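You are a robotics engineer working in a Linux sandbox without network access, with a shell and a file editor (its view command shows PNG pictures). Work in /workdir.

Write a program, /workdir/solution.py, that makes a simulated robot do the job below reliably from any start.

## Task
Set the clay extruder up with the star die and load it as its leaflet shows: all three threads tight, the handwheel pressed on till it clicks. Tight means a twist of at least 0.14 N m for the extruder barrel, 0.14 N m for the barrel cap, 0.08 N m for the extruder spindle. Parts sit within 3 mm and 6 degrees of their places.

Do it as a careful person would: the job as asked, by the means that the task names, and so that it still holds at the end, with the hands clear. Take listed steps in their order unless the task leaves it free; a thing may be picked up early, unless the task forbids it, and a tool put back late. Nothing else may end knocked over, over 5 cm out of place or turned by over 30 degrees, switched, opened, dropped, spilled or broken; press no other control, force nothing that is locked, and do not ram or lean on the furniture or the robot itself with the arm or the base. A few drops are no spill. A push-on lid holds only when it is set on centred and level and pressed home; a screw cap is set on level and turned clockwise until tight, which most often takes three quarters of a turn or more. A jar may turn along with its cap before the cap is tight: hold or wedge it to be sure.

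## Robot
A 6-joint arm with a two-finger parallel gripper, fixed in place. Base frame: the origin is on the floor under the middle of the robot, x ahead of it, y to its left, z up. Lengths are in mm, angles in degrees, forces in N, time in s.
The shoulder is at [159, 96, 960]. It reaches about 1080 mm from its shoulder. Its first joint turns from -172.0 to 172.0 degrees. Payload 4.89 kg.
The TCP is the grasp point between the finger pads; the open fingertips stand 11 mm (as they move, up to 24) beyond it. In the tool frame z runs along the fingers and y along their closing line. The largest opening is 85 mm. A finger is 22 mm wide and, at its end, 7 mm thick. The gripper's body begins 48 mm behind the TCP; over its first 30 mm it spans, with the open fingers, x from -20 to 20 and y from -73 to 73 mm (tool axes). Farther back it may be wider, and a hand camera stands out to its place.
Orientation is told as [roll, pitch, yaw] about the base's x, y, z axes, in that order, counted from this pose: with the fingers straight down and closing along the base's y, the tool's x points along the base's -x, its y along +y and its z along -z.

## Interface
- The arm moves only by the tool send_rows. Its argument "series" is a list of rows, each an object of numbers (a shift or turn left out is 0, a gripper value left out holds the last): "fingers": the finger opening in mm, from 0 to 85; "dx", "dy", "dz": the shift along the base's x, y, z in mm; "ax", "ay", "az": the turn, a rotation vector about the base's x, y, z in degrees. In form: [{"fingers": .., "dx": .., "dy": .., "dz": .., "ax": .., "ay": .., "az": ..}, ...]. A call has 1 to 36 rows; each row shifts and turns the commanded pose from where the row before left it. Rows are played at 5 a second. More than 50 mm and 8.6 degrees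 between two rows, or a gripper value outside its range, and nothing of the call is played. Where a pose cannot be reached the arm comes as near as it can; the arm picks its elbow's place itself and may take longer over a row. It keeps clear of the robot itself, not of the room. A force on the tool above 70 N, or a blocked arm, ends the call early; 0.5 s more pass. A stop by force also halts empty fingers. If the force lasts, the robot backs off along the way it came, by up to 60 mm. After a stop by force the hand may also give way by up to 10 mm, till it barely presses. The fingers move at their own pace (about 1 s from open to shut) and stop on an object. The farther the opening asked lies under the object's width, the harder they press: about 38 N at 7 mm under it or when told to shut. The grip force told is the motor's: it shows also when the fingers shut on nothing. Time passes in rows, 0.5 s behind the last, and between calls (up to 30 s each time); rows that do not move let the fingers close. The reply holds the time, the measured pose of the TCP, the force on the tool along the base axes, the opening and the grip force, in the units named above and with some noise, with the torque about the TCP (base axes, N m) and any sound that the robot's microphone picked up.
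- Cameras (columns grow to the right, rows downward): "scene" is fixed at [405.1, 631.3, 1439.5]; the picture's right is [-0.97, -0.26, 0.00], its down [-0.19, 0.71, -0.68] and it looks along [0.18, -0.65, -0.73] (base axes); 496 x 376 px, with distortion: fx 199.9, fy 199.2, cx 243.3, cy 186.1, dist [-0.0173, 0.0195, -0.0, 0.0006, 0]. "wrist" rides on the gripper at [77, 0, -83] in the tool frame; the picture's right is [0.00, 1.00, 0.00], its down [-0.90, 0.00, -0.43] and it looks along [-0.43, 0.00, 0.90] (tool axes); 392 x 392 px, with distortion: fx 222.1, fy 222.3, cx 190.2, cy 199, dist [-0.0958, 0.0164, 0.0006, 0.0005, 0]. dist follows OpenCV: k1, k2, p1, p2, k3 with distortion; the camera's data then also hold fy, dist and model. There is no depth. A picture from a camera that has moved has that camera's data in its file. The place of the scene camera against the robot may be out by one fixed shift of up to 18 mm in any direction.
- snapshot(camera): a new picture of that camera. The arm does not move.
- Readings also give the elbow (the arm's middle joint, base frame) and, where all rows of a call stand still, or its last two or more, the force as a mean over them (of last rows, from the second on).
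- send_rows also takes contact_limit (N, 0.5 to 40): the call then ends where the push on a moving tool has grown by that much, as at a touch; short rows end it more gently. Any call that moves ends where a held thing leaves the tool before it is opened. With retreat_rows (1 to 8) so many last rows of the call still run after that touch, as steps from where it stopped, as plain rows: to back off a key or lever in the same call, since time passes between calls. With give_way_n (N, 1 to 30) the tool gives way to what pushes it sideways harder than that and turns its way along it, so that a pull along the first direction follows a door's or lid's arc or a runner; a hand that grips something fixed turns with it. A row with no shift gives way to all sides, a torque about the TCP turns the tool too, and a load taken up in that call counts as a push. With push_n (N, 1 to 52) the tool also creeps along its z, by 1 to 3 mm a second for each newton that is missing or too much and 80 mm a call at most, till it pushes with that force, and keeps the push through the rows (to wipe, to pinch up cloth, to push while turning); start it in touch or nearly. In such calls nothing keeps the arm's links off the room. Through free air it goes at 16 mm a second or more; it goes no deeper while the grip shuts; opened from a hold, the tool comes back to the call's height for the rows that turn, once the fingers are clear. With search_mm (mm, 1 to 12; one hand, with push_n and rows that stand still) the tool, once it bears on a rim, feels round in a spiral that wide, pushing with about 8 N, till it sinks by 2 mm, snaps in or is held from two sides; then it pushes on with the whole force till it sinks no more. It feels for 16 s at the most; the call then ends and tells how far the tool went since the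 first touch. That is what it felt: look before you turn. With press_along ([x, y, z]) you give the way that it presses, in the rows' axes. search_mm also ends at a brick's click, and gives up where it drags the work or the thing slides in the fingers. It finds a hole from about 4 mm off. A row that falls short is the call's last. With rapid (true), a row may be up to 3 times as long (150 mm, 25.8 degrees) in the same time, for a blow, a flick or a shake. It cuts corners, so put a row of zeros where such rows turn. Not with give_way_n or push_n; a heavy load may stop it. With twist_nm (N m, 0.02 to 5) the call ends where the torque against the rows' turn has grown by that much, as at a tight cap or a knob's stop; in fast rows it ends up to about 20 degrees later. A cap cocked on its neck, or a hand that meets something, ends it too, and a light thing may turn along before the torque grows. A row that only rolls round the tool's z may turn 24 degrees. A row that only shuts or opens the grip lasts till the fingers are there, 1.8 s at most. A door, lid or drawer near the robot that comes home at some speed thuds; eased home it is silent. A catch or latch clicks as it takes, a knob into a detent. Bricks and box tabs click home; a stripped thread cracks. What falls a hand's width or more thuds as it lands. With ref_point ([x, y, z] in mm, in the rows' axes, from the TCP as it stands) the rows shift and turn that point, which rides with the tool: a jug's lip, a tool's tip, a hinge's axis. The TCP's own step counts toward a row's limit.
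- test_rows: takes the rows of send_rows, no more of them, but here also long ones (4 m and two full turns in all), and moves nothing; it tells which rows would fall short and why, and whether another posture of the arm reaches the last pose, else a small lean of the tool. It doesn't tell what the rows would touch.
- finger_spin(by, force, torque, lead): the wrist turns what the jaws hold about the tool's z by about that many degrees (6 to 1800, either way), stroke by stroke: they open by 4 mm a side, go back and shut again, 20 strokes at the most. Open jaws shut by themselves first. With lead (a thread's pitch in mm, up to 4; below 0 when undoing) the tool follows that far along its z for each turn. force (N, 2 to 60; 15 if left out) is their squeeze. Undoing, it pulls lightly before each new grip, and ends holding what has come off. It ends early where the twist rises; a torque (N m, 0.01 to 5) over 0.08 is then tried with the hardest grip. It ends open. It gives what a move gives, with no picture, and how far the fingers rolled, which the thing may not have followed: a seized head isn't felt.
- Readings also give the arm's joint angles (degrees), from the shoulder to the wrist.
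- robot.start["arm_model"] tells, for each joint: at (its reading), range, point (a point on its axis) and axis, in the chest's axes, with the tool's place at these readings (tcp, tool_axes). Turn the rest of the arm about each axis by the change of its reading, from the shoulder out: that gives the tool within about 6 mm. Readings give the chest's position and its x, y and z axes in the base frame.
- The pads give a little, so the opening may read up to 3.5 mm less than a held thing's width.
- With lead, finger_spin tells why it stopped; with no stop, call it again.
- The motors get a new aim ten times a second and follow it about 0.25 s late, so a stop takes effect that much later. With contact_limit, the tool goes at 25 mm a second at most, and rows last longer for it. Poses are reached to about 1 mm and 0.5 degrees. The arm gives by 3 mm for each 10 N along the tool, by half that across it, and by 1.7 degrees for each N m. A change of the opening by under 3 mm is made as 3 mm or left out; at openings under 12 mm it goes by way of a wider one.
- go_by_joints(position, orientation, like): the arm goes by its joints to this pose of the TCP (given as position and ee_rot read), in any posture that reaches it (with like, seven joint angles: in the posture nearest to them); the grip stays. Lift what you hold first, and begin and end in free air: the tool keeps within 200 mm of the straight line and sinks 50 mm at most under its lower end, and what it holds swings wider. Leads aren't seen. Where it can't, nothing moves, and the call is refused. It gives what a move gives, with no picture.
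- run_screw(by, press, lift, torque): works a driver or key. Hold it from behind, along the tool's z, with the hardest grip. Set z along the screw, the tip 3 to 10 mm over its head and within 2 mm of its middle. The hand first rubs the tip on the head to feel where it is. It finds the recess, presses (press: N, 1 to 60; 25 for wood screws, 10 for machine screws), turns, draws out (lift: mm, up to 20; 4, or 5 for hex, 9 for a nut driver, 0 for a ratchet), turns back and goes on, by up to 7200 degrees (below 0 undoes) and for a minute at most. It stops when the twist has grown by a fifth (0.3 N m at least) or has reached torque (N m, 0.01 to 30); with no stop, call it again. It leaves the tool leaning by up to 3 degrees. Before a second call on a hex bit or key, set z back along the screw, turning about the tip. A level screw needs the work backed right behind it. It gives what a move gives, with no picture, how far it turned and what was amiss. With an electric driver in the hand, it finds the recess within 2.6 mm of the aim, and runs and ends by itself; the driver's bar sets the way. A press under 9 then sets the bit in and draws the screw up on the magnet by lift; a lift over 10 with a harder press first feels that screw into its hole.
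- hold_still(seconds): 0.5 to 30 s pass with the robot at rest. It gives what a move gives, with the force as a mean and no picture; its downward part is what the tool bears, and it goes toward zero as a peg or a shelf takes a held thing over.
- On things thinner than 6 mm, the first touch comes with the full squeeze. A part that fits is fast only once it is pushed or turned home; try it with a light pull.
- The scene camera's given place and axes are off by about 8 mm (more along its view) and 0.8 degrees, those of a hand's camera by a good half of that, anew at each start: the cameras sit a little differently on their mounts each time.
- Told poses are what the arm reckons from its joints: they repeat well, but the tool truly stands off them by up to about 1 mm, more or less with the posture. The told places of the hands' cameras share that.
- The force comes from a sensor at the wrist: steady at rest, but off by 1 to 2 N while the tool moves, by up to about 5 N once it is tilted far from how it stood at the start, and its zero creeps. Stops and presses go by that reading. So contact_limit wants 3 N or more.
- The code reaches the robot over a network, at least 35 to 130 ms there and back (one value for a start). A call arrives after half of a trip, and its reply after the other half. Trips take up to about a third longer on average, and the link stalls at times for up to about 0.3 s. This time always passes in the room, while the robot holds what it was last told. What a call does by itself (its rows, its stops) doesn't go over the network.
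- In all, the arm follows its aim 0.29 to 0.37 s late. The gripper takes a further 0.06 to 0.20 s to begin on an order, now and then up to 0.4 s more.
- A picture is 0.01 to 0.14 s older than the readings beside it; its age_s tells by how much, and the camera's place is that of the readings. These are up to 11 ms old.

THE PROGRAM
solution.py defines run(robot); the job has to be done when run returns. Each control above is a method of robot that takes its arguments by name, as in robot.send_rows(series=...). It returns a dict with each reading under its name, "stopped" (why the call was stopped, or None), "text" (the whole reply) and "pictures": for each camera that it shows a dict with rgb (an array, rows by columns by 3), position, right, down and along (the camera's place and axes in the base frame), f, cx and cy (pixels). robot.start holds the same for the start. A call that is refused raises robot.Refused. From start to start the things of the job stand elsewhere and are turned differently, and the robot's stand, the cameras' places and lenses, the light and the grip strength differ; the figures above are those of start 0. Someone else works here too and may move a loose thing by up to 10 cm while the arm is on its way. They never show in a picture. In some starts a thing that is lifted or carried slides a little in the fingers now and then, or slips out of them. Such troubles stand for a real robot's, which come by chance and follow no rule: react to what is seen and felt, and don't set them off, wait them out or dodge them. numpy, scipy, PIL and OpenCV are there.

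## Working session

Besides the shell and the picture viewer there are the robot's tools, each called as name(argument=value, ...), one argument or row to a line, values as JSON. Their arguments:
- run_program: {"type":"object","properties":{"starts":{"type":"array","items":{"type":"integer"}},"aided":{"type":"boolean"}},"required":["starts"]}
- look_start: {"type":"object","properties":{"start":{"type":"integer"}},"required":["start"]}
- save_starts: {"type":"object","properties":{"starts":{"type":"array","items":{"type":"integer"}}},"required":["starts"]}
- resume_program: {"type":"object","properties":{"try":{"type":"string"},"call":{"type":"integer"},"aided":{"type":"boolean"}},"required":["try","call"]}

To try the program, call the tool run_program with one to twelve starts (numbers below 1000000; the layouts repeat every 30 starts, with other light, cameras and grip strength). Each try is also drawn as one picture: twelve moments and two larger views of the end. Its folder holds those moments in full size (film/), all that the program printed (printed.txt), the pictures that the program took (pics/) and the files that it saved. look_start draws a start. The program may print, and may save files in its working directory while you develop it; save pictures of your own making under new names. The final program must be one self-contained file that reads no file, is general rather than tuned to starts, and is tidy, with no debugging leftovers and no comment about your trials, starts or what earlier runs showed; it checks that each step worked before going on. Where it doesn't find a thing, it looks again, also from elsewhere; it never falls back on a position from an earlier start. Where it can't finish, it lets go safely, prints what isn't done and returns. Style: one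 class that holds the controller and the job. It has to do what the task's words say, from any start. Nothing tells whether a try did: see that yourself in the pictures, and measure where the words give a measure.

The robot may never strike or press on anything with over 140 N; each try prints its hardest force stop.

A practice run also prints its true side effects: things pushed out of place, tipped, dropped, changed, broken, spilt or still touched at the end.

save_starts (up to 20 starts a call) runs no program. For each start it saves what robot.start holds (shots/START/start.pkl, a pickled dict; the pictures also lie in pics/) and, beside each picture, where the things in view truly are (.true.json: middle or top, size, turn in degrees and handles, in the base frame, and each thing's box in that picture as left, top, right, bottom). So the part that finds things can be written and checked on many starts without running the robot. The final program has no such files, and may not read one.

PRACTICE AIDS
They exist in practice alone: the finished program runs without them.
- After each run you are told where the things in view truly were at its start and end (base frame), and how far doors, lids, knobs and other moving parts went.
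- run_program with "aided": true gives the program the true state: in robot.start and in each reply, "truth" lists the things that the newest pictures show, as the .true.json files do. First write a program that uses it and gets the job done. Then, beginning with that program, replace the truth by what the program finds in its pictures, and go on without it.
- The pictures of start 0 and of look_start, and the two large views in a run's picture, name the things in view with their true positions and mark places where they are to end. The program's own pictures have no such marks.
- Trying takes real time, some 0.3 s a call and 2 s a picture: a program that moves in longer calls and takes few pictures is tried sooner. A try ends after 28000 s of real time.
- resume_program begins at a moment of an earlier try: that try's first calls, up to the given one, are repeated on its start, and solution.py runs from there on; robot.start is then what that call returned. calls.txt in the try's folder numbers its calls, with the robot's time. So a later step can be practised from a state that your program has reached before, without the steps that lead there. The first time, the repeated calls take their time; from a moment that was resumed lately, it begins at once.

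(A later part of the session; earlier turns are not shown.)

```bash
cd /workdir; cat src/01_vision.py
```

```text
def mark(colour, cylinders, holes=()):
    return colour, [cylinder(*each) for each in cylinders], [cylinder(*each) for each in holes]


# Colours as logarithms of red and of blue over green, counted from those of the table.
COLOURS = {'red': (1.0, -0.05), 'pink': (0.57, 0.25), 'teal': (-0.85, 0.0), 'blue': (-0.28, 0.33),
           'wood': (0.41, -0.37), 'brass': (0.28, -0.72), 'yellow': (0.3, -1.5)}
GREY, TABLE_COLOUR, UNSEEN = 0.085, np.array([0.0, -0.11]), 0.3

# What a thing looks like: marks, each a colour with the convex solids that show it and those cut out of them.
MARKS = {
    'die': [mark('brass', DIE)],
    'ribbon die': [mark('grey', DIE)],
    'hair die': [mark('black', DIE)],
    'seal': [mark('red', SHAPES['seal'], [(8.5, 4.5, 4.5)])],
    'barrel': [mark('grey', [NUT]), mark('grey', SHAPES['barrel'][1:]), mark('edge', SHAPES['barrel'])],
    'pink log': [mark('pink', LOG)],
    'yellow log': [mark('yellow', LOG)],
    'teal log': [mark('teal', LOG)],
    'piston': [mark('grey', SHAPES['piston']), mark('white', [(11.0, 9, 14)])],
    'cap': [mark('brass', SHAPES['cap'][1:], [(3.5, 20, 20)]), mark('black', SHAPES['cap'][:1], SHAPES['cap'][1:])],
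    'spindle': [mark('brass', SHAPES['spindle'][1:2]), mark('grey', SHAPES['spindle'][::2], SHAPES['spindle'][1:2])],
    'handwheel': [mark('red', SHAPES['handwheel'])],
    'tipped cap': [mark('black', SHAPES['cap'][:1])],
    'tipped piston': [mark('grey', SHAPES['piston'])],
    'seat': [mark('not blue', [(17.8, 0, 0)])],
    'hole': [mark('shade', [(4.5, 0, 0)])],
    'block': [('wood', [box(-30, 30, -30, 30, -BLOCK_TOP, 0)], [])],
    'knob': [mark('brass', SHAPES['spindle'][1:2], SHAPES['spindle'][2:])],
    'bench': [('blue', [box(*each) for each in STAND], [ring(17.8, SEAT_TOP)]), ('wood', [box(*BLOCK)], [])],
}
# Where two things fit the same spot, the one with more to show is believed.
HEAD_START = {'spindle': 0.5, 'cap': 0.5, 'barrel': 0.5, 'handwheel': 0.3,
              'piston': 0.2, 'hair die': 0.2, 'tipped cap': 0.2, 'seal': 0.1}
FAINT, CLEAR, SURE = 0.3, 0.44, 0.6  # scores of matches


def ramp(values, start, end):
    return np.clip((values - start) / (end - start), 0, 1)


def guise(name, pose):
    """The key of a thing's marks: some show others when they are not upright."""
    return f'tipped {name}' if pose[2, 2] < 0.7 and f'tipped {name}' in MARKS else name


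def merit(score, name, pose):
    return score + HEAD_START.get(guise(name, pose), 0) * ramp(score, FAINT, CLEAR)


def read_picture(picture, pose):
    """A picture with its lens, its camera's pose and its logarithmic colours."""
    log = cv2.GaussianBlur(np.log(np.asarray(picture['rgb'], np.float32) + 3), (0, 0), 0.7)
    return {'pose': pose, 'dist': np.array(picture.get('dist', np.zeros(5)), float),
            'K': np.array([[picture['f'], 0, picture['cx']],
                           [0, picture.get('fy', picture['f']), picture['cy']], [0, 0, 1]], float),
            'tint': log[..., ::2] - log[..., 1:2], 'light': log.mean(2), 'hidden': np.zeros(log.shape[:2], bool)}


def edges(image):
    """Squared slopes of an image as complex numbers, so that dark to light counts like light to dark."""
    smooth = cv2.GaussianBlur(image, (0, 0), 1.0)
    return (cv2.Scharr(smooth, -1, 1, 0) + 1j * cv2.Scharr(smooth, -1, 0, 1)) ** 2


def layers(values):
    return np.dstack([values.real, values.imag]).astype(np.float32)


def coloured(view, table_colour):
    """The view with a map for each colour: how much of it each pixel shows, from 0 to 1."""
    tint, maps = (view['tint'] - table_colour).astype(np.float32), {}
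    red, blue = tint[..., 0], tint[..., 1]
    for name, (r, b) in COLOURS.items():
        size = np.hypot(r, b)
        along, across = (red * r + blue * b) / size, np.abs(red * b - blue * r) / size
        maps[name] = ramp(along / size, 0.1, 0.75) * ramp(across / (0.06 + 0.14 * np.abs(along)), 1.5, 0.9)
    maps['yellow'] *= ramp(-blue, 0.8, 1.15)
    maps['brass'] *= ramp(-blue, 1.3, 1.0)
    maps['not blue'] = 1 - maps['blue']
    maps['table'] = ramp(np.linalg.norm(cv2.GaussianBlur(tint, (0, 0), 1.2), axis=2), 0.06, 0.025)
    weight = maps['table'] * (view['light'] > np.median(view['light']) - 0.7) + 1e-3
    light = view['light'] - cv2.GaussianBlur(view['light'] * weight, (0, 0), 14) / cv2.GaussianBlur(weight, (0, 0), 14)
    plain = ramp(np.hypot(red - GREY, blue), 0.35, 0.2)
    greyness = np.maximum(np.clip(red / GREY, -0.4, 1.2), ramp(light, 0.2, 0.55) * 1.4 - 0.4)
    maps['grey'] = greyness * ramp(np.hypot(red - GREY, blue), 0.2, 0.13)
    slits = grow(cv2.morphologyEx(light, cv2.MORPH_BLACKHAT, np.ones((7, 7), np.uint8)), 3)
    maps['white'] = plain * ramp(light, 0.15, 0.35) * ramp(slits, 0.2, 0.1)
    maps['black'] = plain * ramp(light, -0.2, -0.5)
    maps['shade'] = ramp(view['light'] - cv2.GaussianBlur(view['light'], (0, 0), 14), -0.1, -0.6)
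    slopes = edges(view['light']) + edges(red) + edges(blue)
    strength = np.abs(slopes) + 1e-9
    maps['edge'] = layers(1.7 * slopes / strength * ramp(np.sqrt(strength / np.median(strength)), 1.5, 4))
    return hide(dict(view, maps=maps), view['hidden'])


def hide(view, mask):
    maps = {name: values.astype(np.float32) for name, values in view['maps'].items()}
    for name, values in maps.items():
        values[mask] = UNSEEN * (name != 'edge')
    return dict(view, hidden=view['hidden'] | mask, maps=maps)


def draw(outlines, corner, size, fine=4):
    """How much of each pixel of a window the convex hulls of some sets of pixels cover."""
    canvas = np.zeros(np.multiply(size[::-1], fine), np.uint8)
    for pixels in outlines:
        pixels = (pixels[pixels[:, 0] > -1e3] - corner + 0.5) * fine - 0.5
        if len(pixels) > 2:
            cv2.fillConvexPoly(canvas, cv2.convexHull(np.round(pixels * 8).astype(np.int32)), 255, shift=3)
    return cv2.resize(canvas, tuple(size), interpolation=cv2.INTER_AREA).astype(np.float32) / 255


def grow(mask, pixels):
    return cv2.dilate(mask, cv2.getStructuringElement(cv2.MORPH_ELLIPSE, (2 * pixels + 1,) * 2))


def covered(view, pose, solids, margin):
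    """Mask of what convex solids, given by their points in the frame of a pose, cover in a picture."""
    outlines = [project(view, apply(pose, solid)) for solid in solids]
    return grow(draw(outlines, 0, view['light'].shape[::-1], 1), margin) > 0


def shown(view, name, pose):
    """The share of a part that lies in the open part of a picture."""
    return sample(~view['hidden'], project(view, apply(pose, skin(name)))).mean()


def hand_solids(opening):
    """What the hand's camera sees of the hand, as convex solids in the tool frame."""
    half, tip = opening / 2, tip_reach(opening)
    pad, back = box(-11, 11, half, half + 7.5, tip - 38, tip), box(-8, 8, half + 4, half + 14.5, tip - 38, tip - 6)
    link = np.vstack([box(-19, 19, half + 0.5, half + 17, tip - 48, tip - 43), box(-19, 19, 6, 20, -66, -66)])
    knuckle, pivot = box(-14, 14, half + 10, half + 34, tip - 45, tip - 45), box(-14, 14, 30, 75, -70, -70)
    crank = np.vstack(np.linspace(knuckle, pivot, 6))
    return [box(-19, 19, -60, 60, -70, -54)] + [
        solid * [1, side, 1] for solid in (pad, back, link, crank) for side in (-1, 1)]


def middle(name, pose):
    """The middle of a thing's first mark."""
    return apply(pose, np.vstack(MARKS[guise(name, pose)][0][1]).mean(0))


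def match(view, name, pose, reach):
    """Slide a thing level, by up to reach pixels, to where its marks fit a picture best.

    A mark scores by how much more of its colour lies inside it than just around it.  Returns (score, pose).
    """
    marks = [(colour, *[[project(view, apply(pose, solid)) for solid in solids] for solids in groups])
             for colour, *groups in MARKS[guise(name, pose)]]
    pixels = np.vstack([outline for _, outlines, _ in marks for outline in outlines])
    if pixels.min() < -300 or pixels.max() > 800:
        return 0.0, pose
    band = int(np.clip(np.ptp(pixels, axis=0).min() / 6, 3, 7))
    corner = np.floor(pixels.min(0)).astype(int) - 2 * band
    size = np.ceil(pixels.max(0)).astype(int) + 2 * band + 1 - corner
    offset = np.c_[np.eye(2), reach - corner]
    masks = [(colour, draw(solids, corner, size) * (1 - draw(holes, corner, size))) for colour, solids, holes in marks]
    scores = 1
    for colour, inside in masks:
        if colour == 'edge':
            outline = edges(inside)
            kernel, beyond = layers(outline / (np.abs(outline).sum() + 1e-3)), 0
        else:
            around = np.maximum(grow(inside, band) - sum(mask for other, mask in masks if other == colour), 0)
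            kernel, beyond = inside / (inside.sum() + 1e-3) - around / (around.sum() + 1e-3), UNSEEN
        window = cv2.warpAffine(view['maps'][colour], offset, tuple(size + 2 * reach), borderValue=beyond)
        kernel = cv2.GaussianBlur(kernel, (0, 0), band / 4)
        scores = scores * np.maximum(cv2.matchTemplate(window, kernel, cv2.TM_CCORR), 0.02) ** (1 / len(marks))
    row, column = np.unravel_index(scores[1:-1, 1:-1].argmax(), (2 * reach - 1,) * 2)
    peak = scores[row:row + 3, column:column + 3]
    shift = np.array([column + summit(*peak[1]), row + summit(*peak[:, 1])]) + 1 - reach
    spot = middle(name, pose)
    start, end = on_plane(view, project(view, spot) + [0 * shift, shift], spot[2])
    return float(peak[1, 1]), shifted(pose, end - start)


def summit(before, at, after):
    """Where a parabola through three evenly spaced values has its top, from -1 to 1."""
    return float(np.clip((after - before) / max(2 * (2 * at - before - after), 1e-6), -1, 1))


def refine(view, name, pose, reach=4, turning=False):
    """Match a thing closely, turning it too if asked.  Returns (score, pose)."""
    score, pose = match(view, name, pose, reach)
    for step in (10, 6, 4, 3) if turning else ():
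        pivot = middle(name, pose)
        scores = [match(view, name, spun(pose, side * step, pivot), 4)[0] for side in (-1, 1)]
        score, pose = match(view, name, spun(pose, step * summit(scores[0], score, scores[1]), pivot), 4)
    for _ in range(2):
        score, pose = match(view, name, pose, 3)
    return score, pose


def candidates(view, name, rest, count=4):
    """Matches (score, pose) for a part that lies somewhere at the tilt and height of a pose."""
    turning, pivot = lies(rest), middle(name, rest)
    near = view['pose'][2, 3] - pivot[2] < 190
    blobs = cv2.GaussianBlur(view['maps'][MARKS[guise(name, rest)][0][0]] * ~view['hidden'], (0, 0), 7 if near else 3)
    blobs += 0.2 * cv2.GaussianBlur(blobs, (0, 0), 12)
    rows, columns = np.nonzero((blobs >= grow(blobs, 16 if near else 9)) & (blobs > 0.15))
    order = np.argsort(-blobs[rows, columns])[:2 * count]
    found = []
    for spot in on_plane(view, np.c_[columns, rows][order], pivot[2]) if len(order) else ():
        pose = shifted(rest, spot - pivot)
        reach = int(np.clip(260 * max(SHAPES[name][0][0], 14) / np.linalg.norm(spot - view['pose'][:3, 3]), 4, 36))
        trials = [match(view, name, spun(pose, yaw, spot), reach) for yaw in range(0, 360 if turning else 1, 12)]
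        found.append(max(trials, key=lambda each: each[0]))
    found.sort(key=lambda each: -each[0])
    return [refine(view, name, pose, turning=turning) for score, pose in found[:count] if score > 0.25]


def agreement(views, name, pose):
    """Match a part in several pictures; the score drops where they disagree on its place.  Returns (score, pose)."""
    scores, poses = zip(*(match(view, name, pose, 6) for view in views))
    places, weights = np.array(poses)[:, :3, 3], np.square(scores) + 1e-6
    place = np.average(places, 0, weights)
    spread = np.average(np.linalg.norm(places - place, axis=1), 0, weights)
    return np.mean(scores) * (1 - 0.12 * spread), make_pose(place, pose[:3, :3])


def with_balls(view, pose):
    """The handwheel's pose, turned so that its x points at one of the six balls on its rim."""
    rim = sample(view['maps']['red'], project(view, apply(pose, ring(26, 15, 120))))
    return pose @ make_pose(rotation=turn(-UP * np.angle(np.fft.rfft(rim)[6], deg=True) / 6))


def guess_bench(view):
    """Rough match (score, pose) of stand, spindle block and tray in a picture, whatever its colour cast."""
    red, blue = np.moveaxis(view['tint'] - TABLE_COLOUR, -1, 0)
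    paint = (blue > 0.24) & (red < -0.2)
    wood = (red > 0.22) & (red < 0.8) & (blue < -0.11) & (blue > -0.84)
    rows, columns = np.nonzero(paint)
    if not len(rows):
        return 0.0, None
    spots = on_plane(view, np.c_[columns, rows], TABLE_Z + STAND_TOP)[:, :2]
    spots = np.unique(np.round(spots[np.abs(np.linalg.norm(spots, axis=1) - 700) < 400] / 8), axis=0) * 8
    marks = [(grid(np.linspace(-47, 47, 6), np.linspace(-24, 24, 4), STAND_TOP), paint, 1.0),
             (grid((128, 150, 172), (-12, 10, 32), BLOCK_TOP), wood, 0.6),
             (grid(np.linspace(-410, -250, 4), np.linspace(10, 220, 4), 5), wood, 0.5)]
    best, poses = (0.0, None), np.array([make_pose([*spot, TABLE_Z]) for spot in spots])
    for yaw in range(0, 360 if len(spots) else 0, 4):
        poses[:, :3, :3] = turn(UP * yaw)
        score = sum(weight * sample(mask, project(view, apply(poses, points))).mean(1) for points, mask, weight in marks)
        if score.max() > best[0]:
            best = score.max(), poses[score.argmax()].copy()
    return best


def fit_leaflet(views, bench):
    """A frame on the leaflet's foot, where the bare table ends, with x along it."""
    feet = np.array([bench @ make_pose([0, y, 0], turn(UP * yaw))
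                     for y in np.arange(130, 320, 3.0) for yaw in np.arange(-21, 22, 1.5)])
    scores = np.zeros(len(feet))
    for view in views:
        front, back = (project(view, apply(feet, grid(np.linspace(-140, 200, 18), [y], 0))) for y in (-6, 6))
        seen = sample(~view['hidden'], front) & sample(~view['hidden'], back)
        scores += (seen * (sample(view['maps']['table'], front) - sample(view['maps']['table'], back))).sum(1)
    return feet[scores.argmax()] if scores.max() > 5 else None
```

```bash
cd /workdir; cat src/10_motion.py
```

```text
class ExtruderJob:
    """The controller and the job.  What goes wrong raises RuntimeError, and the step is tried again."""

    def __init__(self, robot):
        self.robot = robot
        self.state = robot.start
        self.aim = self.tool
        self.mount = invert(self.tool) @ camera_pose(robot.start['pictures']['wrist'])
        self.table_colour = TABLE_COLOUR
        self.bench = self.leaflet = self.hole = None
        self.block = np.array(BLOCK, float)
        self.loose, self.scores, self.last_seen = {}, {}, {}
        self.upset = set()  # parts that may no longer rest as they were laid out
        self.held, self.empty_width = None, 0.0  # the load as (name, pose in the tool)
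        self.placed = None  # a part that was let go at the assembly and is not checked yet
        self.fitted, self.stack_top, self.touch_error = [], SEAT_TOP, 0.0
        self.clicked = False
        self.retries, self.chance = 0, np.random.default_rng(0)

    # ---- The room as obstacles

    @property
    def furniture(self):
        return [*STAND, self.block, TRAY, TUBS, LIDS]

    def on_axis(self, height):
        return apply(self.bench, UP * height)

    def room_distance(self, points, without=None):
        """Distance of points from the furniture, the assembly and the loose things, the table aside."""
        x, y, z = np.moveaxis(apply(invert(self.bench), points), -1, 0)
        along, behind, _ = np.moveaxis(apply(invert(self.leaflet), points), -1, 0)
        lean = np.radians(LEAFLET_LEAN)
        leaflet = np.maximum.reduce([z * np.sin(lean) - behind * np.cos(lean), LEAFLET_LEFT - along, z - LEAFLET_TOP])
        nearest = np.minimum.reduce([SIDE_WALL - x, BACK_WALL - y, leaflet - 3])
        if without != 'stack':
            nearest = np.minimum(nearest, np.maximum(shape_distance(STACK, self.bench, points), z - self.stack_top))
        low = z < 160
        x, y, z, points = x[low], y[low], z[low], points[low]
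        near = [beyond(np.maximum(x0 - x, x - x1), np.maximum(y0 - y, y - y1), np.maximum(z0 - z, z - z1))
                for x0, x1, y0, y1, z0, z1 in self.furniture]
        near += [shape_distance(SHAPES[name], pose, points) - 3 * (name == 'handwheel')
                 for name, pose in self.loose.items() if name != without]
        nearest[low] = np.minimum(nearest[low], np.minimum.reduce(near))
        return nearest

    def clearance(self, poses, opening, load=None, without=None):
        """Room around hand, arm and load (name, pose in the tool) at each pose; negative where it can't be had."""
        poses = np.reshape(poses, (-1, 4, 4))
        _, reachable, links = solve_arm(poses)
        room = np.full(len(poses), -100.0)
        if not reachable.any():
            return room
        spheres = hand_spheres(opening)
        hand = apply(poses[reachable], spheres[:, :3])
        pedestal = np.linalg.norm(hand[..., :2] - ARM_FOOT[:2], axis=-1) - 150
        above_table = 4 * (hand[..., 2] - spheres[:, 3] - TABLE_Z)
        gaps = [np.minimum(self.room_distance(hand, without), pedestal) - spheres[:, 3], above_table,
                np.minimum(self.room_distance(links[reachable], without), links[reachable, :, 2] - TABLE_Z) - 55]
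        if load:
            gaps.append(self.room_distance(apply(poses[reachable] @ load[1], skin(load[0])), without))
        room[reachable] = np.hstack(gaps).min(1)
        return room

    def in_sight(self, eyes, points, without=None):
        """For each eye, the share of points that nothing in the room hides from it."""
        points = np.reshape(points, (1, -1, 1, 3))
        rays = points + unit(np.reshape(eyes, (-1, 1, 1, 3)) - points) * np.arange(4, 150, 7.0)[:, None]
        return (self.room_distance(rays, without).min(2) > 0).mean(1)

    # ---- Moving

    @property
    def tool(self):
        rotation = Rotation.from_euler('xyz', self.state['ee_rot'], degrees=True).as_matrix()
        return make_pose(self.state['position'], rotation @ HAND_DOWN)

    @property
    def width(self):
        return float(np.clip(self.state['width'], 0, 85))

    def send(self, rows, **options):
        """Play rows; returns why they were stopped, or None."""
        self.state = self.robot.send_rows(series=rows, **options)
        stopped = self.state['stopped']
        self.clicked |= bool(re.search('heard:.*(snap|click)', self.state['text']))
        if stopped or 'push_n' in options:
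            self.aim = self.tool
        if self.held and (self.width < self.empty_width or 'left the tool' in (stopped or '')):
            name, place = self.held[0], centre(self.held[0], self.tool @ self.held[1])
            self.held, self.last_seen[name] = None, shifted(resting(name, 0), place * [1, 1, 0])
            self.upset.add(name)
            if np.linalg.norm((place - self.on_axis(0))[:2]) < 50:
                self.placed = name
            raise RuntimeError(f'the {name} slipped out of the fingers')
        return stopped

    def follow(self, poses, rest=2, **options):
        """Go through poses, a row each; returns why the move was stopped, or None."""
        poses = list(poses) + [poses[-1]] * rest
        for first in range(0, len(poses), 36):
            rows = []
            for pose in poses[first:first + 36]:
                step = np.r_[pose[:3, 3] - self.aim[:3, 3], turn_of(pose[:3, :3] @ self.aim[:3, :3].T)]
                rows.append(dict(zip(('dx', 'dy', 'dz', 'ax', 'ay', 'az'), np.round(step, 4).tolist())))
                self.aim = pose
            stopped = self.send(rows, **options)
            if stopped:
                return stopped
        return None

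    def move(self, goal, step=10.0, **options):
        return self.follow(line(self.aim, goal, step), **options)

    def lower(self, depth, step, force):
        """Go straight down, by that much or till the tool touches."""
        start = self.aim
        if self.move(shifted(start, -UP * depth), step, contact_limit=force):
            self.aim = shifted(start, UP * (self.tool - start)[2, 3])

    def settle(self, goal):
        """Go to a nearby pose in free air and take out what the arm misses it by."""
        self.move(goal)
        for _ in range(2):
            miss = (goal - self.tool)[:3, 3] * [1, 1, 0.5]
            if np.linalg.norm(miss) < 0.7 and np.linalg.norm(turn_of((invert(goal) @ self.tool)[:3, :3])) < 0.7:
                break
            self.aim = shifted(self.tool, 0.3 * unit(miss + 1e-9))
            self.move(goal)

    def set_fingers(self, opening):
        self.send([{'fingers': float(np.clip(opening, 0, 85))}])

    @staticmethod
    def raised(pose, level):
        """The pose lifted to a level, drawn in towards the arm as far as its reach demands."""
        inward = unit((ARM_FOOT - pose[:3, 3]) * [1, 1, 0])
        for pull in range(0, 200, 10):
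            high = shifted(pose, UP * max(level - pose[2, 3], 0) + inward * pull)
            if solve_arm(high[None])[1][0]:
                return high
        return pose

    def rise(self, level):
        """Go up till the fingertips are at a level, or a little over it."""
        goal = self.raised(self.aim, level + tip_reach(self.width) + 6)
        for _ in range(3):
            if self.tool[2, 3] < goal[2, 3] - 6:
                self.move(goal)
                self.aim = self.tool

    @staticmethod
    def swing(start, goal, step):
        """Poses between two others, evenly by the joints, easing in and out."""
        first, last = solve_arm(np.array([start, goal]))[0]
        rough = np.array([tool_pose(first + (last - first) * s) for s in np.linspace(0, 1, 9)])
        length = np.linalg.norm(np.diff(rough[:, :3, 3], axis=0), axis=1).max()
        angle = np.linalg.norm(turn_of(rough[1:, :3, :3] @ rough[:-1, :3, :3].transpose(0, 2, 1)), axis=1).max()
        count = int(np.ceil(8 * 1.25 * max(length / step, angle / 8.0, 1e-3)))
        share = np.arange(1, count + 1) / count
        share = (share + share * share * (3 - 2 * share)) / 2
        return np.array([tool_pose(first + (last - first) * s) for s in share])

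    def route(self, goal):
        """The lowest free way to a pose, or None: up, across (if need be, by the front of the stand) and down."""
        def room(poses):
            return self.clearance(poses, self.width, self.held).min()

        front = apply(self.bench, [-60, -120, 0])
        facing = np.degrees(np.arctan2(front[1], front[0] - ARM_FOOT[0])) - 12
        for level, detour in itertools.product(TABLE_Z + np.arange(50, 420, 25), (False, True)):
            stations = [self.raised(self.aim, level), self.raised(goal, level)]
            if detour:
                roll = solve_arm(np.array(stations))[0][:, 5].mean()
                stations.insert(1, make_pose([*front[:2], level], hand_rotation(facing - roll)))
            legs = list(zip(stations, stations[1:]))
            across = np.vstack([self.swing(a, b, 15.0) for a, b in legs])
            wanted = 14 if level < TABLE_Z + 150 else np.clip(room([stations[0], stations[-1]]) - 1, 5, 14)
            if room(across) < wanted or self.held and apply(across @ self.held[1], skin(self.held[0]))[..., 2].min() < TABLE_Z + 20:
                continue
            ends = (self.aim, stations[0]), (goal, stations[-1])
            if all(room(line(end, station, 6.0)) > min(room(end), 3) - 1.5 for end, station in ends):
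                return np.vstack([line(self.aim, stations[0], 20.0),
                                  *[self.swing(a, b, 30.0 if self.held else 42.0) for a, b in legs],
                                  line(stations[-1], goal, 20.0)])
        return None

    def effort(self, poses, room, ample=7.0):
        """What it costs to use poses: turning the wrist, and having less than ample room.  Retries vary it."""
        rolls, now = solve_arm(poses)[0][:, 5], solve_arm(self.aim[None])[0][0, 5]
        cost = 0.05 * np.abs(rolls - now) + 0.08 * np.abs(rolls) + 60 * (1 - np.minimum(room / ample, 1))
        cost += self.chance.uniform(0, 8 * min(self.retries, 3), len(poses))
        return np.where(room > 0.2 * ample, cost, np.inf)

    def travel(self, poses, costs=(0,), needed=True):
        """Go through free air to the cheapest of some poses that there is a way to; returns its index."""
        for index in np.argsort(costs)[:min(np.isfinite(costs).sum(), 10)]:
            way = self.route(poses[index])
            if way is not None:
                stopped = self.follow(way)
                if stopped:
                    raise RuntimeError(stopped)
                error = invert(poses[index]) @ self.tool
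                if np.linalg.norm(error[:3, 3]) > 2 or np.linalg.norm(turn_of(error[:3, :3])) > 1:
                    self.aim = self.tool
                    self.move(poses[index])
                return index
        if needed:
            raise RuntimeError('there is no free way for the arm')
        return None
```

```bash
cd /workdir; cat src/20_looking.py
```

```text
    # ---- Looking

    def look(self, camera='wrist'):
        picture = self.robot.snapshot(camera=camera)['pictures'][camera]
        if camera == 'scene':
            return read_picture(picture, camera_pose(picture))
        view = dict(read_picture(picture, self.tool @ self.mount), tool=self.tool)
        view['hidden'] = covered(view, self.tool, hand_solids(self.width), 4)
        return coloured(view, self.table_colour)

    def look_at(self, target, distance, close=False, without=None, side=UP):
        """Take a picture of a point from a side, as nearly as the arm allows; a close one past the fingers."""
        offset = apply(self.mount, unit(np.array([0, -0.47 if close else -0.15, 1])) * distance)
        rotations = [hand_rotation(yaw, tilt) for tilt in range(-20, 41, 10) for yaw in range(0, 360, 15)]
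        poses = np.array([make_pose(target - rotation @ offset, rotation) for rotation in rotations])
        eyes = (poses @ self.mount)[:, :3, 3]
        costs = self.effort(poses, self.clearance(poses, self.width), 25)
        costs += 2 * np.degrees(np.arccos(np.minimum(unit(eyes - target) @ side, 1)))
        self.travel(poses, costs + 100 * (1 - self.in_sight(eyes, target + ring(20, 0, 6), without)))
        return self.look()

    def first_views(self):
        """The scene camera's picture, then the hand camera's all around."""
        yield self.look('scene')
        for pan in (0, 35, -35, 70, -70):
            facing = turn(UP * pan)
            self.follow(self.swing(self.aim, make_pose(ARM_FOOT + facing @ [400, 130, 120], facing @ HAND_DOWN), 40.0))
            yield self.look()
            yield self.look('scene')

    def find_bench(self):
        """Find the stand, and with it the bench; learn the table's colour."""
        for view in self.first_views():
            score, self.bench = guess_bench(view)
            if score < 0.95:
                continue
            self.leaflet = self.bench @ make_pose([0, LEAFLET_FOOT - 80, 0])
            view = self.look_at(apply(self.bench, [20, 0, STAND_TOP]), 340)
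            self.table_colour = np.median(view['tint'][~self.open_top(view, TABLE)['hidden']], 0)
            view = coloured(view, self.table_colour)
            for reach in (70, 12):
                score, self.bench = refine(view, 'bench', self.bench, reach, turning=True)
            if score > 0.5:
                self.leaflet = self.bench @ make_pose([0, LEAFLET_FOOT - 60, 0])
                return view
        raise RuntimeError('the stand is nowhere to be seen')

    def calibrate(self, overview):
        """Fix the seat's place, and how the camera sits on the hand, by looking at the seat from all sides."""
        seat, sightings = self.on_axis(SEAT_TOP), []
        facing = solve_arm(make_pose(seat, HAND_DOWN)[None])[0][0, 0]
        for roll, height, back in ((-150, 30, 77), (-90, 35, 0), (-60, 130, 77), (30, 30, 77), (90, 35, 0), (120, 130, 77)):
            rotation = hand_rotation(facing - roll)
            pose = make_pose(seat + UP * height - rotation[:, 0] * back, rotation)
            if self.clearance(pose, self.width)[0] > 3:
                self.travel([pose])
                view = self.look()
                score, found = refine(view, 'seat', make_pose(seat), 45)
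                if score > 0.45:
                    sightings.append((view, project(view, found[:3, 3])))
        if len(sightings) < 4:
            raise RuntimeError('the seat on the stand cannot be made out')

        def misfit(numbers):
            change = make_pose(numbers[:3], turn(numbers[3:6]))
            errors = [project(dict(view, pose=view['pose'] @ change), seat + np.r_[numbers[6:], 0]) - pixel
                      for view, pixel in sightings]
            return np.r_[np.ravel(errors), 0.03 * numbers[:3], 0.3 * numbers[3:6]]

        numbers = least_squares(misfit, np.zeros(8)).x
        self.mount = self.mount @ make_pose(numbers[:3], turn(numbers[3:6]))
        overview['pose'] = overview['tool'] @ self.mount
        self.bench = refine(overview, 'bench', self.bench, 12, turning=True)[1]
        self.bench[:2, 3] = seat[:2] + numbers[6:]

    def survey(self, overview):
        """Look the table over for the leaflet's edge and the loose things."""
        views = [overview] + [self.look_at(apply(self.bench, spot), 300) for spot in SURVEY]
        leaflet = fit_leaflet(views, self.bench)
        self.leaflet = self.leaflet if leaflet is None else leaflet
        for view in views:
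            self.notice(view)

    def open_top(self, view, support):
        """The view with all hidden but the open top of the table, the stand or the block."""
        x0, x1, y0, y1, _, level = support
        rows, columns = np.indices(view['hidden'].shape)
        spots = on_plane(view, np.c_[columns.ravel(), rows.ravel()], TABLE_Z + level).reshape(*rows.shape, 3)
        x, y, _ = np.moveaxis(apply(invert(self.bench), spots), -1, 0)
        outside = np.maximum.reduce([x0 - x, x - x1, y0 - y, y - y1]) > (15 if level else -2)
        outside |= apply(invert(self.leaflet), spots)[..., 1] > -3
        solids = [box(*each) for each in self.furniture if each[5] > level] + [cylinder(24, STAND_TOP, self.stack_top)]
        return hide(view, outside | covered(view, self.bench, solids, 1))

    def open_tops(self, view):
        return {support[5]: self.open_top(view, support) for support in (TABLE, self.block, STAND[0])}

    def sightings(self, tops, name):
        """Matches (score, pose) for a thing on the open tops of a picture."""
        fits, rests = [], [(RESTS[name][0], 0)]
        if name in self.last_seen:
            pose = self.last_seen[name]
            level, tilt = level_of(name, pose), np.degrees(np.arccos(np.clip(pose[2, 2], -1, 1)))
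            fits, rests = [refine(tops[level], name, pose, 8, lies(pose))], [(tilt, level)]
        for tilt, level in itertools.product(RESTS[name], tops) if name in self.upset else rests:
            fits += candidates(tops[level], name, resting(name, tilt, level))
        return [(score, pose) for score, pose in fits if score > FAINT and shown(tops[level_of(name, pose)], name, pose) > 0.5]

    def notice(self, view):
        """Bring the list of loose things up to date: what a picture shows vies with what it does not refute."""
        tops = self.open_tops(view)
        matches = [(score, name, pose) for name in SHAPES if name not in self.fitted
                   for score, pose in self.sightings(tops, name)]
        for name, pose in self.loose.items():
            top = tops[level_of(name, pose)]
            if shown(top, name, pose) < 0.85 or match(top, name, pose, 8)[0] > 0.25:
                matches.append((self.scores[name], name, pose))
        if self.hole is not None and 'spindle' not in self.fitted:
            score, pose = refine(view, 'knob', make_pose(self.hole), 6)
            if score > CLEAR:
                matches.append((2, 'spindle', pose))
                self.upset.discard('spindle')
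        self.loose = {}
        for score, name, pose in sorted(matches, key=lambda each: -merit(*each)):
            if name not in self.loose and not overlaps(name, pose, self.loose):
                self.remember(name, pose, score)

    def remember(self, name, pose, score=SURE):
        self.loose[name] = self.last_seen[name] = pose
        self.scores[name] = min(score, SURE)

    def examine(self, name):
        """Look at a part from close by; returns its pose, or None if it is not where it was thought to be."""
        points = apply(self.loose[name], skin(name))
        spot, large = points.mean(0), np.ptp(points[:, :2], axis=0).max() > 60
        view = self.look_at(np.r_[spot[:2], points[:, 2].max()], 170 if large else 120, True, name)
        self.loose.pop(name)
        self.notice(view)
        if name not in self.loose or np.linalg.norm(centre(name, self.loose[name]) - spot) > (60 if name in self.upset else 15):
            return None
        if name in self.upset:
            self.look_around(name, view)
        pose = self.loose[name]
        return with_balls(view, pose) if name == 'handwheel' and not lies(pose) else pose

    def look_around(self, name, view):
        """Tell how a part rests by also looking at it from three sides: only the right pose fits every picture."""
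        spot = centre(name, self.loose[name])
        views = [view] + [self.look_at(spot, 170, True, name, side) for side in unit(ring(0.7, 1, 3))]
        tops = [self.open_tops(each) for each in views]
        guesses = [self.loose[name]] + [guess for each in tops for _, guess in self.sightings(each, name)]
        guesses += [spun(guess, 180, middle(name, guess)) for guess in guesses if lies(guess)]
        score, pose = max((agreement([each[level_of(name, guess)] for each in tops], name, guess) for guess in guesses),
                          key=lambda each: each[0] + 0.2 * (name == 'cap' and each[1][2, 2] > 0.7))
        self.remember(name, pose, score)
        self.upset.discard(name)

    def locate(self, name):
        """Find a part and fix its pose.  A faint match counts only once the whole table was looked over."""
        spots = [(apply(self.bench, spot), 300) for spot in SURVEY]
        spots += [(spot, 210) for spot in apply(self.bench, grid((-200, -60, 80, 220), (-110, 10, 130), 0))]
        if name in self.last_seen:
            spots.insert(0, (np.r_[centre(name, self.last_seen[name])[:2], TABLE_Z], 300))
        for count, (spot, distance) in enumerate(spots):
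            for _ in range(3):
                if name in self.loose and (self.scores[name] > CLEAR and self.retries < 3 or count > len(SURVEY)):
                    pose = self.examine(name)
                    if pose is not None:
                        return pose
            if count:
                self.upset.add(name)
            self.notice(self.look_at(spot, distance))
        raise RuntimeError(f'the {name} is nowhere to be seen')

    def find_hole(self):
        """Fix the place of the spindle block, which is loose, and of its hole."""
        for distance in (120, 160, 200):
            mouth = make_pose(apply(self.bench, [self.block[:2].mean(), self.block[2:4].mean(), BLOCK_TOP]))
            score, found = refine(self.look_at(mouth[:3, 3], distance, True), 'hole', mouth, 14)
            if score < 0.4:
                found = refine(self.look_at(mouth[:3, 3], 300), 'block', make_pose(mouth[:3, 3], self.bench[:3, :3]), 90)[1]
            self.block[:4] += np.repeat((found - mouth)[:3, 3] @ self.bench[:3, :2], 2)
            if score >= 0.4:
                self.hole = found[:3, 3] - UP * HOLE_DEPTH
                return
        raise RuntimeError('the hole in the spindle block cannot be made out')
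```

```bash
cd /workdir; cat src/30_handling.py
```

```text
    # ---- Picking up and putting down

    def grasps(self, name, pose):
        """Ways to take a part as (cost, tool pose, way in, opening, grip); the cheapest leave it ready to fit."""
        standing = not lies(pose)
        heading = np.degrees(np.arctan2(*pose[1::-1, 0 if standing else 2]))
        yaws = heading + np.arange(0, 360, 180 if not standing else 60 if name == 'handwheel' else 10)
        variants = [(0, 17), (0, 6)] + [(bank, 10) for bank in (15, -15, 30, -30) if not standing]
        plans = []
        for tilt, grip in itertools.product((0, 15, -15, 30, -30, 45, -45, 52, -55), GRIPS[name]):
            width, height, floor = grip
            point, ready = apply(pose, UP * height), tilt == 0 and grip == GRIPS[name][0] and pose[2, 2] > 0.7
            lowest = pose[2, 3] + floor if ready else TABLE_Z + level_of(name, pose) + 2.5
            poses = np.array([grasp_pose(point, hand_rotation(yaw, tilt, bank), width, lowest, depth)
                              for yaw in yaws for bank, depth in variants[:1 if ready else None]])
            inside, spheres = invert(poses) @ pose, hand_spheres(width + 3)
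            depth = tip_reach(width) - apply(inside, [UP * height])[:, 0, 2]
            fits = (shape_distance(SHAPES[name], pose, apply(poses, spheres[:, :3])) - spheres[:, 3]).min(1) > 0
            cost = np.maximum(np.abs(lean_of(inside)), abs(tilt)) + 50 * np.abs(poses[:, 2, 1])
            cost += 0 if ready else 100 + 0.6 * abs(height - 0.65 * SHAPES[name][-1][2]) + 3 * np.maximum(10 - depth, 0)
            for gap, ways in itertools.product((20, 10), ([UP] * len(poses), -poses[:, :3, 2])[:2 - ready]):
                room = np.min([self.clearance(shifted(poses, np.multiply(ways, back)), width + gap, None, name)
                               for back in (0, 15, 45)], 0)
                costs = cost + self.effort(poses, np.where(fits & (depth > (0 if standing else 2.5)), room, -1)) + 1.5 * (20 - gap)
                plans += [(*each, width + gap, grip) for each in zip(costs, poses, ways) if np.isfinite(each[0])]
            if plans and ready:
                break
        return plans

    def pick(self, name):
        """Take a part up, or at least get it out of a corner; returns whether it is held as it has to be fitted."""
        pose = self.locate(name)
        if name == 'spindle' and lies(pose):
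            self.find_hole()
        plans = self.grasps(name, pose) if self.retries != 5 else []
        index = self.travel([shifted(goal, way * 45) for _, goal, way, *_ in plans], [plan[0] for plan in plans], False)
        if index is None:
            self.nudge(name, pose)
            return False
        _, goal, way, opening, grip = plans[index]
        self.set_fingers(opening)
        self.confirm(name, pose, goal, opening)
        self.settle(shifted(goal, way * 22))
        self.loose.pop(name)
        if self.move(goal, 2.5, contact_limit=6):
            self.upset.add(name)
            raise RuntimeError(f'the fingers touched something on their way to the {name}')
        self.grip(name, pose, grip)
        self.lift(way, lies(pose))
        return grip == GRIPS[name][0] and abs(lean_of(self.held[1])) < 3

    def nudge(self, name, pose):
        """Draw a part that cannot be gripped towards more room, with the fingertips on top of it."""
        points = apply(pose, skin(name))
        top = points[points[:, 2] > points[:, 2].max() - 1].mean(0)
        way = max(ring(28, 0, 16), key=lambda each: np.sum(
            [np.log(np.clip(self.room_distance(points + each * share + UP, name), 0.1, 60)) for share in (0.3, 1)]))
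        heading = np.degrees(np.arctan2(way[1], way[0]))
        leans = list(itertools.product((0, 180, 90, 270), (0, 15, -15, 30, -30), (0, 15, -15, 30, -30)))
        rotations = [hand_rotation(heading + yaw, tilt, bank) for yaw, tilt, bank in leans]
        poses = np.array([make_pose(top - way / 4 * lies(pose) - each[:, 2] * tip_reach(0), each) for each in rotations])
        room = np.min([self.clearance(shifted(poses, shift), 0, None, name) for shift in (UP * 2, way, UP * 25)], 0)
        self.set_fingers(0)
        self.travel(shifted(poses, UP * 25), self.effort(poses, room) + np.abs(leans) % 180 @ [0.2, 1, 1])
        self.loose.pop(name)
        self.upset.add(name)
        self.lower(30, 1.2, 3)
        self.follow(line(self.aim, shifted(self.aim, way), 2.0), push_n=4, press_along=[0, 0, -1])
        self.rise(top[2] + 20)

    def confirm(self, name, pose, goal, opening):
        """A last look, since things may have been moved while the arm was on its way."""
        self.remember(name, pose, FAINT)
        self.notice(self.look())
        now = self.loose.get(name)
        if now is None or np.linalg.norm(middle(name, now) - middle(name, pose)) > 5:
            raise RuntimeError(f'the {name} has been moved')
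        if self.clearance(goal, opening, None, name)[0] < -1:
            raise RuntimeError(f'something is in the way of the {name}')

    def grip(self, name, pose, grip):
        """Close the fingers on a part, and work out how it lies between them."""
        width, height, _ = grip
        asked = max(width - (3 if 'log' in name else 10), 0)
        self.set_fingers(asked)
        if not max(asked + 1.5, width - 3) < self.width < width + (9 if name == 'handwheel' else 3):
            self.upset.add(name)
            self.set_fingers(width + 16)
            raise RuntimeError(f'the fingers did not close on the {name}')
        inside = invert(self.tool) @ pose
        rotation = turn([0, 180 + lean_of(inside), 0])
        self.held = name, make_pose(apply(inside, UP * height) * [1, 0, 1] - rotation[:, 2] * height, rotation)
        self.empty_width = (asked + self.width) / 2

    def lift(self, way, sideways):
        """Lift the load clear; a lying one may have to come away from what it lies against."""
        ways = np.vstack([way, unit(ring(0.35, 1, 8))] if sideways else [way])
        room = np.sum([np.minimum(self.clearance(shifted(np.array([self.aim] * len(ways)), ways * up), self.width, self.held), 5)
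                       for up in (8, 16, 30, 45)], 0)
        stopped = self.move(shifted(self.aim, ways[room.argmax()] * 45), 6.0, contact_limit=15)
        if stopped:
            raise RuntimeError(stopped)

    def holding(self, spots, tilt=0.0):
        """Tool poses, at all yaws, that have the load's origin at spots and its axis at a tilt."""
        rotations = [hand_rotation(yaw, lean_of(self.held[1]) - tilt) for yaw in range(0, 360, 15)]
        return np.array([make_pose(spot - rotation @ self.held[1][:3, 3], rotation) for spot in spots for rotation in rotations])

    def hover(self, goals, lift, costs=0, without=None):
        """Carry the load to a place that high over the handiest of some tool poses; returns that, or None."""
        above, opening = shifted(goals, UP * (lift + 15)), self.width + 16
        room = np.minimum(self.clearance(above, opening, self.held), self.clearance(goals, opening, None, without))
        index = self.travel(above, costs + self.effort(above, room), needed=False)
        if index is None:
            return None
        self.settle(shifted(goals[index], UP * lift))
        return goals[index]

    def release(self):
        """Open the fingers and draw the hand up, clear of the part; returns where the part was let go."""
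        name, inside = self.held
        pose, self.held = self.tool @ inside, None
        self.set_fingers(self.width + 14)
        self.rise(apply(pose, skin(name))[:, 2].max() + 12)
        return pose

    def into_block(self):
        """Stand the held spindle in its block; returns whether it went in."""
        goal = self.hover(self.holding([self.hole + UP * 13]), BLOCK_TOP - 10)
        if goal is None:
            return False
        self.lower(BLOCK_TOP - 10, 1.0, 4)
        if self.tool[2, 3] > goal[2, 3] + 12:
            self.send([{}] * 3, push_n=8, search_mm=4, press_along=[0, 0, -1])
            self.lower(self.aim[2, 3] - goal[2, 3], 1.0, 5)
        if self.tool[2, 3] > goal[2, 3] + 12:
            self.rise(self.tool[2, 3] + 10)
            return False
        self.release()
        self.remember('spindle', make_pose(self.hole))
        return True

    def onto_table(self, tilt, fall):
        """Let the held part go over a free spot, at a tilt and from a height at most; returns whether the arm could."""
        name, inside = self.held
        spots = apply(self.bench, grid(range(-220, 240, 20), range(-120, 170, 20), 0))
        costs = (0.1 * np.abs(np.linalg.norm((spots - ARM_FOOT)[:, :2], axis=1) - 620)
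                 + 0.04 * np.linalg.norm(spots - self.aim[:3, 3], axis=1) - np.minimum(self.room_distance(spots + UP * 5), 80))
        best = np.argsort(costs)[:24:2]
        goals = self.holding(spots[best] + UP * (resting(name, tilt)[2, 3] - TABLE_Z), tilt)
        goals[:, :2, 3] -= (goals @ inside)[:, :2, 2] * SHAPES[name][-1][2] / 2
        spheres = hand_spheres(self.width)
        lift = max(TABLE_Z + 2.5 - (apply(goals[0], spheres[:, :3])[:, 2] - spheres[:, 3]).min(), 0)
        if lift > fall or self.hover(shifted(goals, UP * lift), 10, np.repeat(costs[best], len(goals) // len(best))) is None:
            return False
        self.lower(11 if lift else 16, 1.0, 4)
        self.let_go()
        return True

    def let_go(self):
        """Release the part over the table, and expect it there in whatever way it comes to rest."""
        name = self.held[0]
        self.remember(name, shifted(resting(name, 0), centre(name, self.release()) * [1, 1, 0]))
        self.upset.add(name)

    def put_down(self):
        """Set the held part down so that it stands, or tips onto its foot, if the grip allows; else on its side."""
        name, lean = self.held[0], lean_of(self.held[1])
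        if name == 'spindle' and self.into_block():
            return
        steepest = np.degrees(np.arctan(2 * SHAPES[name][0][0] / SHAPES[name][-1][2])) - 12
        tilts = [tilt for tilt in (0, 12, 25, 36, 45) if tilt < steepest]
        ways = [(tilt, fall) for fall in (3, 12, 28) for tilt in tilts]
        ways += [(tilt, 14) for tilt in RESTS[name] if 45 < tilt < 135] + [(tilt, 60) for tilt in tilts]
        if not any(self.onto_table(np.copysign(tilt, lean), fall) for tilt, fall in ways):
            self.lower(self.aim[2, 3] - TABLE_Z, 3.0, 4)
            self.let_go()

    def fetch(self, name):
        """End up holding a part upright from above, putting it down to take it anew as often as that needs."""
        for _ in range(6):
            if self.pick(name):
                return
            if self.held:
                self.put_down()
        raise RuntimeError(f'the {name} could not be taken from above')
```

```bash
cd /workdir; cat src/40_job.py
```

```text
    # ---- Fitting

    def foot_height(self):
        return (self.tool @ self.held[1])[2, 3] - TABLE_Z

    def twist_in(self):
        """Press the load down lightly and turn it clockwise, which seats it or starts its thread."""
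        self.send([{'az': -8.0}] * 8 + [{}] * 2, push_n=8)

    def set_in(self, name):
        """Bring the held part down onto the assembly."""
        rim, home, _ = STEPS[name]
        goals = self.holding([self.on_axis(home)])
        if self.hover(goals, rim + 6 - home, 0.3 * np.abs(solve_arm(goals)[0][:, 5] + 40), 'stack') is None:
            raise RuntimeError(f'there is no free way for the {name}')
        self.lower(self.foot_height() - home + 1.5 * (name not in FILLING), 0.9, 4)

    def seat(self, name):
        """Work the held part into its place, feeling for the way in where it catches on the rim."""
        highest = STEPS[name][1] + (3 if name in FILLING else 1.3)
        if name not in FILLING:
            self.twist_in()
        if self.foot_height() > highest:
            self.send([{}] * 3, push_n=6 if name in FILLING else 10, search_mm=4)
            if name not in FILLING:
                self.twist_in()
        if self.foot_height() > highest + 0.3:
            raise RuntimeError(f'the {name} does not go in')

    def take_again(self, name, excess):
        """Grip a part that stands that much too high on the assembly, each time from another side."""
        width, height, floor = grip = GRIPS[name][0]
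        foot = STEPS[name][2] + excess - max(end for radius, _, end in SHAPES[name] if radius > 6)
        rotation = self.over_axis(foot, -85 + 90 * (self.retries % 2))[:3, :3]
        goal = grasp_pose(self.on_axis(foot + height), rotation, width, TABLE_Z + foot + floor, 17)
        self.set_fingers(width + 24)
        self.settle(shifted(goal, UP * (self.aim - goal)[2, 3]))
        self.lower((self.aim - goal)[2, 3], 2.5, 6)
        self.grip(name, make_pose(self.on_axis(foot)), grip)

    def over_axis(self, height, roll=None):
        """The upright tool pose at a height over the seat, with the wrist at a roll or as it is."""
        joints = solve_arm(np.array([make_pose(self.on_axis(height), HAND_DOWN), self.aim]))[0]
        return make_pose(self.on_axis(height), hand_rotation(joints[0, 0] - (joints[1, 5] if roll is None else roll)))

    def feel(self, height):
        """Touch the assembly's top with the fingertips; returns how far it stands over a height."""
        goal = self.over_axis(height + self.touch_error + tip_reach(12))
        self.travel([shifted(goal, UP * max(TABLE_Z + self.stack_top + 42 - goal[2, 3], 18))])
        self.set_fingers(12)
        self.lower((self.aim - goal)[2, 3] + 4, 1.0, 4)
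        self.send([{}] * 4, push_n=6)
        return self.tool[2, 3] - goal[2, 3]

    def wrench(self, width, torque):
        """Grip hard and turn on in small steps; returns whether the twist was reached."""
        roll = np.clip(solve_arm(self.aim[None])[0][0, 5], -150, 40)
        self.settle(self.over_axis(self.tool[2, 3] - TABLE_Z, roll))
        zero = self.robot.hold_still(seconds=0.5)['torque'][2]
        self.set_fingers(width - 12)
        turned, twist = 0.0, 0.0
        while twist < torque and turned < (110 if twist > 0.2 * torque else 24):
            step = 1.0 if twist > 0.65 * torque else 3.0
            self.follow([spun(self.aim, -step, self.aim[:3, 3])])
            turned, twist = turned + step, self.state['torque'][2] - zero
        self.set_fingers(width + 14)
        return twist >= torque

    def tighten(self, name):
        """Run the part that is in the fingers down its thread and make it tight."""
        pitch, torque = THREADS[name]
        self.held = None
        for _ in range(6):
            self.state = self.robot.finger_spin(by=1300, force=30, torque=round(torque * 2 / 3, 2), lead=pitch)
            self.aim = self.tool
            if self.state['fingers rolled'] < 1290 and self.wrench(GRIPS[name][0][0], torque):
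                return True
        return False

    def press_home(self):
        """With the fingertips on the handwheel, press harder and harder till it clicks."""
        for force in (12, 22, 32, 42, 52):
            if not self.clicked:
                self.send([{}] * 8, push_n=force)
        self.rise(self.tool[2, 3])

    def in_barrel(self, name):
        """Whether a look down the barrel shows that part on top."""
        for distance in (115, 140):
            view = self.look_at(self.on_axis(self.stack_top + 2), distance, True)
            if sample(view['maps'][MARKS[name][0][0]], project(view, self.on_axis(FILLING[name]) + ring(4, 0))).mean() > 0.4:
                return True
        return False

    def inspect(self, name):
        """How far a part stands too high on the assembly, or None if it is not there."""
        excess = self.feel(STEPS[name][2])
        if name == 'handwheel' and abs(excess) < 3.5 and not self.clicked:
            self.press_home()
            excess = self.feel(STEPS[name][2])
        self.rise(max(self.tool[2, 3] - 10, TABLE_Z + self.stack_top + 12))
        missing = excess < SLACK and not self.in_barrel(name) if name in FILLING else excess < -2.5
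        return None if missing else excess

    @staticmethod
    def in_place(excess):
        return excess is not None and abs(excess) <= SLACK

    def outline_stack(self, name, excess=0.0):
        """Let the assembly's outline reach up to a part on it."""
        _, home, face = STEPS[name]
        self.stack_top = max(face + excess, 0 if name in FILLING else home + SHAPES[name][-1][2])

    def resume(self, name):
        """After a mishap at the assembly: how far the part stands too high on it, or None if it fell off."""
        self.outline_stack(name, 15)
        excess = self.inspect(name)
        if excess is None:
            self.placed, self.stack_top = None, SEAT_TOP
            self.upset.add(name)
            if self.fitted:
                below = self.fitted[-1]
                self.outline_stack(below)
                if below in ('die', 'seal') and not self.in_place(self.inspect(below)):
                    self.placed = self.fitted.pop()
                    raise RuntimeError(f'the {below} has been knocked out of place')
        return excess

    def fit_next(self):
        """The next step of the leaflet, checked."""
        name, tight = list(STEPS)[len(self.fitted)], True
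        excess = self.resume(name) if self.placed == name else None
        if excess is None:
            self.fetch(name)
            self.clicked = False
            self.set_in(name)
        elif name in THREADS or excess > (3.5 if name == 'handwheel' else SLACK):
            self.take_again(name, excess)
        if self.held:
            if excess is None or excess > SLACK:
                self.seat(name)
            self.placed = name
            if name in THREADS:
                tight = self.tighten(name)
            else:
                self.release()
            self.outline_stack(name)
            self.rise(TABLE_Z + self.stack_top + 12)
            excess = self.inspect(name)
        if not self.in_place(excess) or not tight or name == 'handwheel' and not self.clicked:
            raise RuntimeError(f'the {name} does not sit right')
        self.outline_stack(name)
        self.fitted.append(name)

    # ---- The job

    def recover(self):
        """After a mishap: get clear, and put down what is still held unless its thread holds it back."""
        if self.held and self.move(shifted(self.aim, UP * 18), 1.5, contact_limit=20):
            self.placed = self.held[0]
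            self.lower(18, 1.5, 20)
            self.release()
        self.rise(min(self.tool[2, 3] + 20, TABLE_Z + 270))
        if self.held:
            self.put_down()

    def prepare(self):
        overview = self.find_bench()
        self.calibrate(overview)
        self.touch_error += self.feel(SEAT_TOP + 1)
        self.rise(TABLE_Z + SEAT_TOP + 20)
        self.set_fingers(70)
        self.survey(overview)

    def attempt(self, step):
        """Try a step till it works; returns whether it did."""
        for self.retries in range(8):
            try:
                if self.retries:
                    self.recover()
                step()
                return True
            except (RuntimeError, self.robot.Refused) as trouble:
                print(f'Trouble: {trouble}.')
        return False

    def withdraw(self):
        """Let go of anything still held and take the hand clear."""
        self.recover()
        self.rise(TABLE_Z + 280)

    def run(self):
        going = self.attempt(self.prepare)
        for _ in range(2 * len(STEPS)):
            going = going and len(self.fitted) < len(STEPS) and self.attempt(self.fit_next)
        self.attempt(self.withdraw)
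        left = [name for name in STEPS if name not in self.fitted]
        print('Not done: fitting the ' + ', the '.join(left) + '.' if left else 'The extruder is set up and loaded.')


def run(robot):
    ExtruderJob(robot).run()
```

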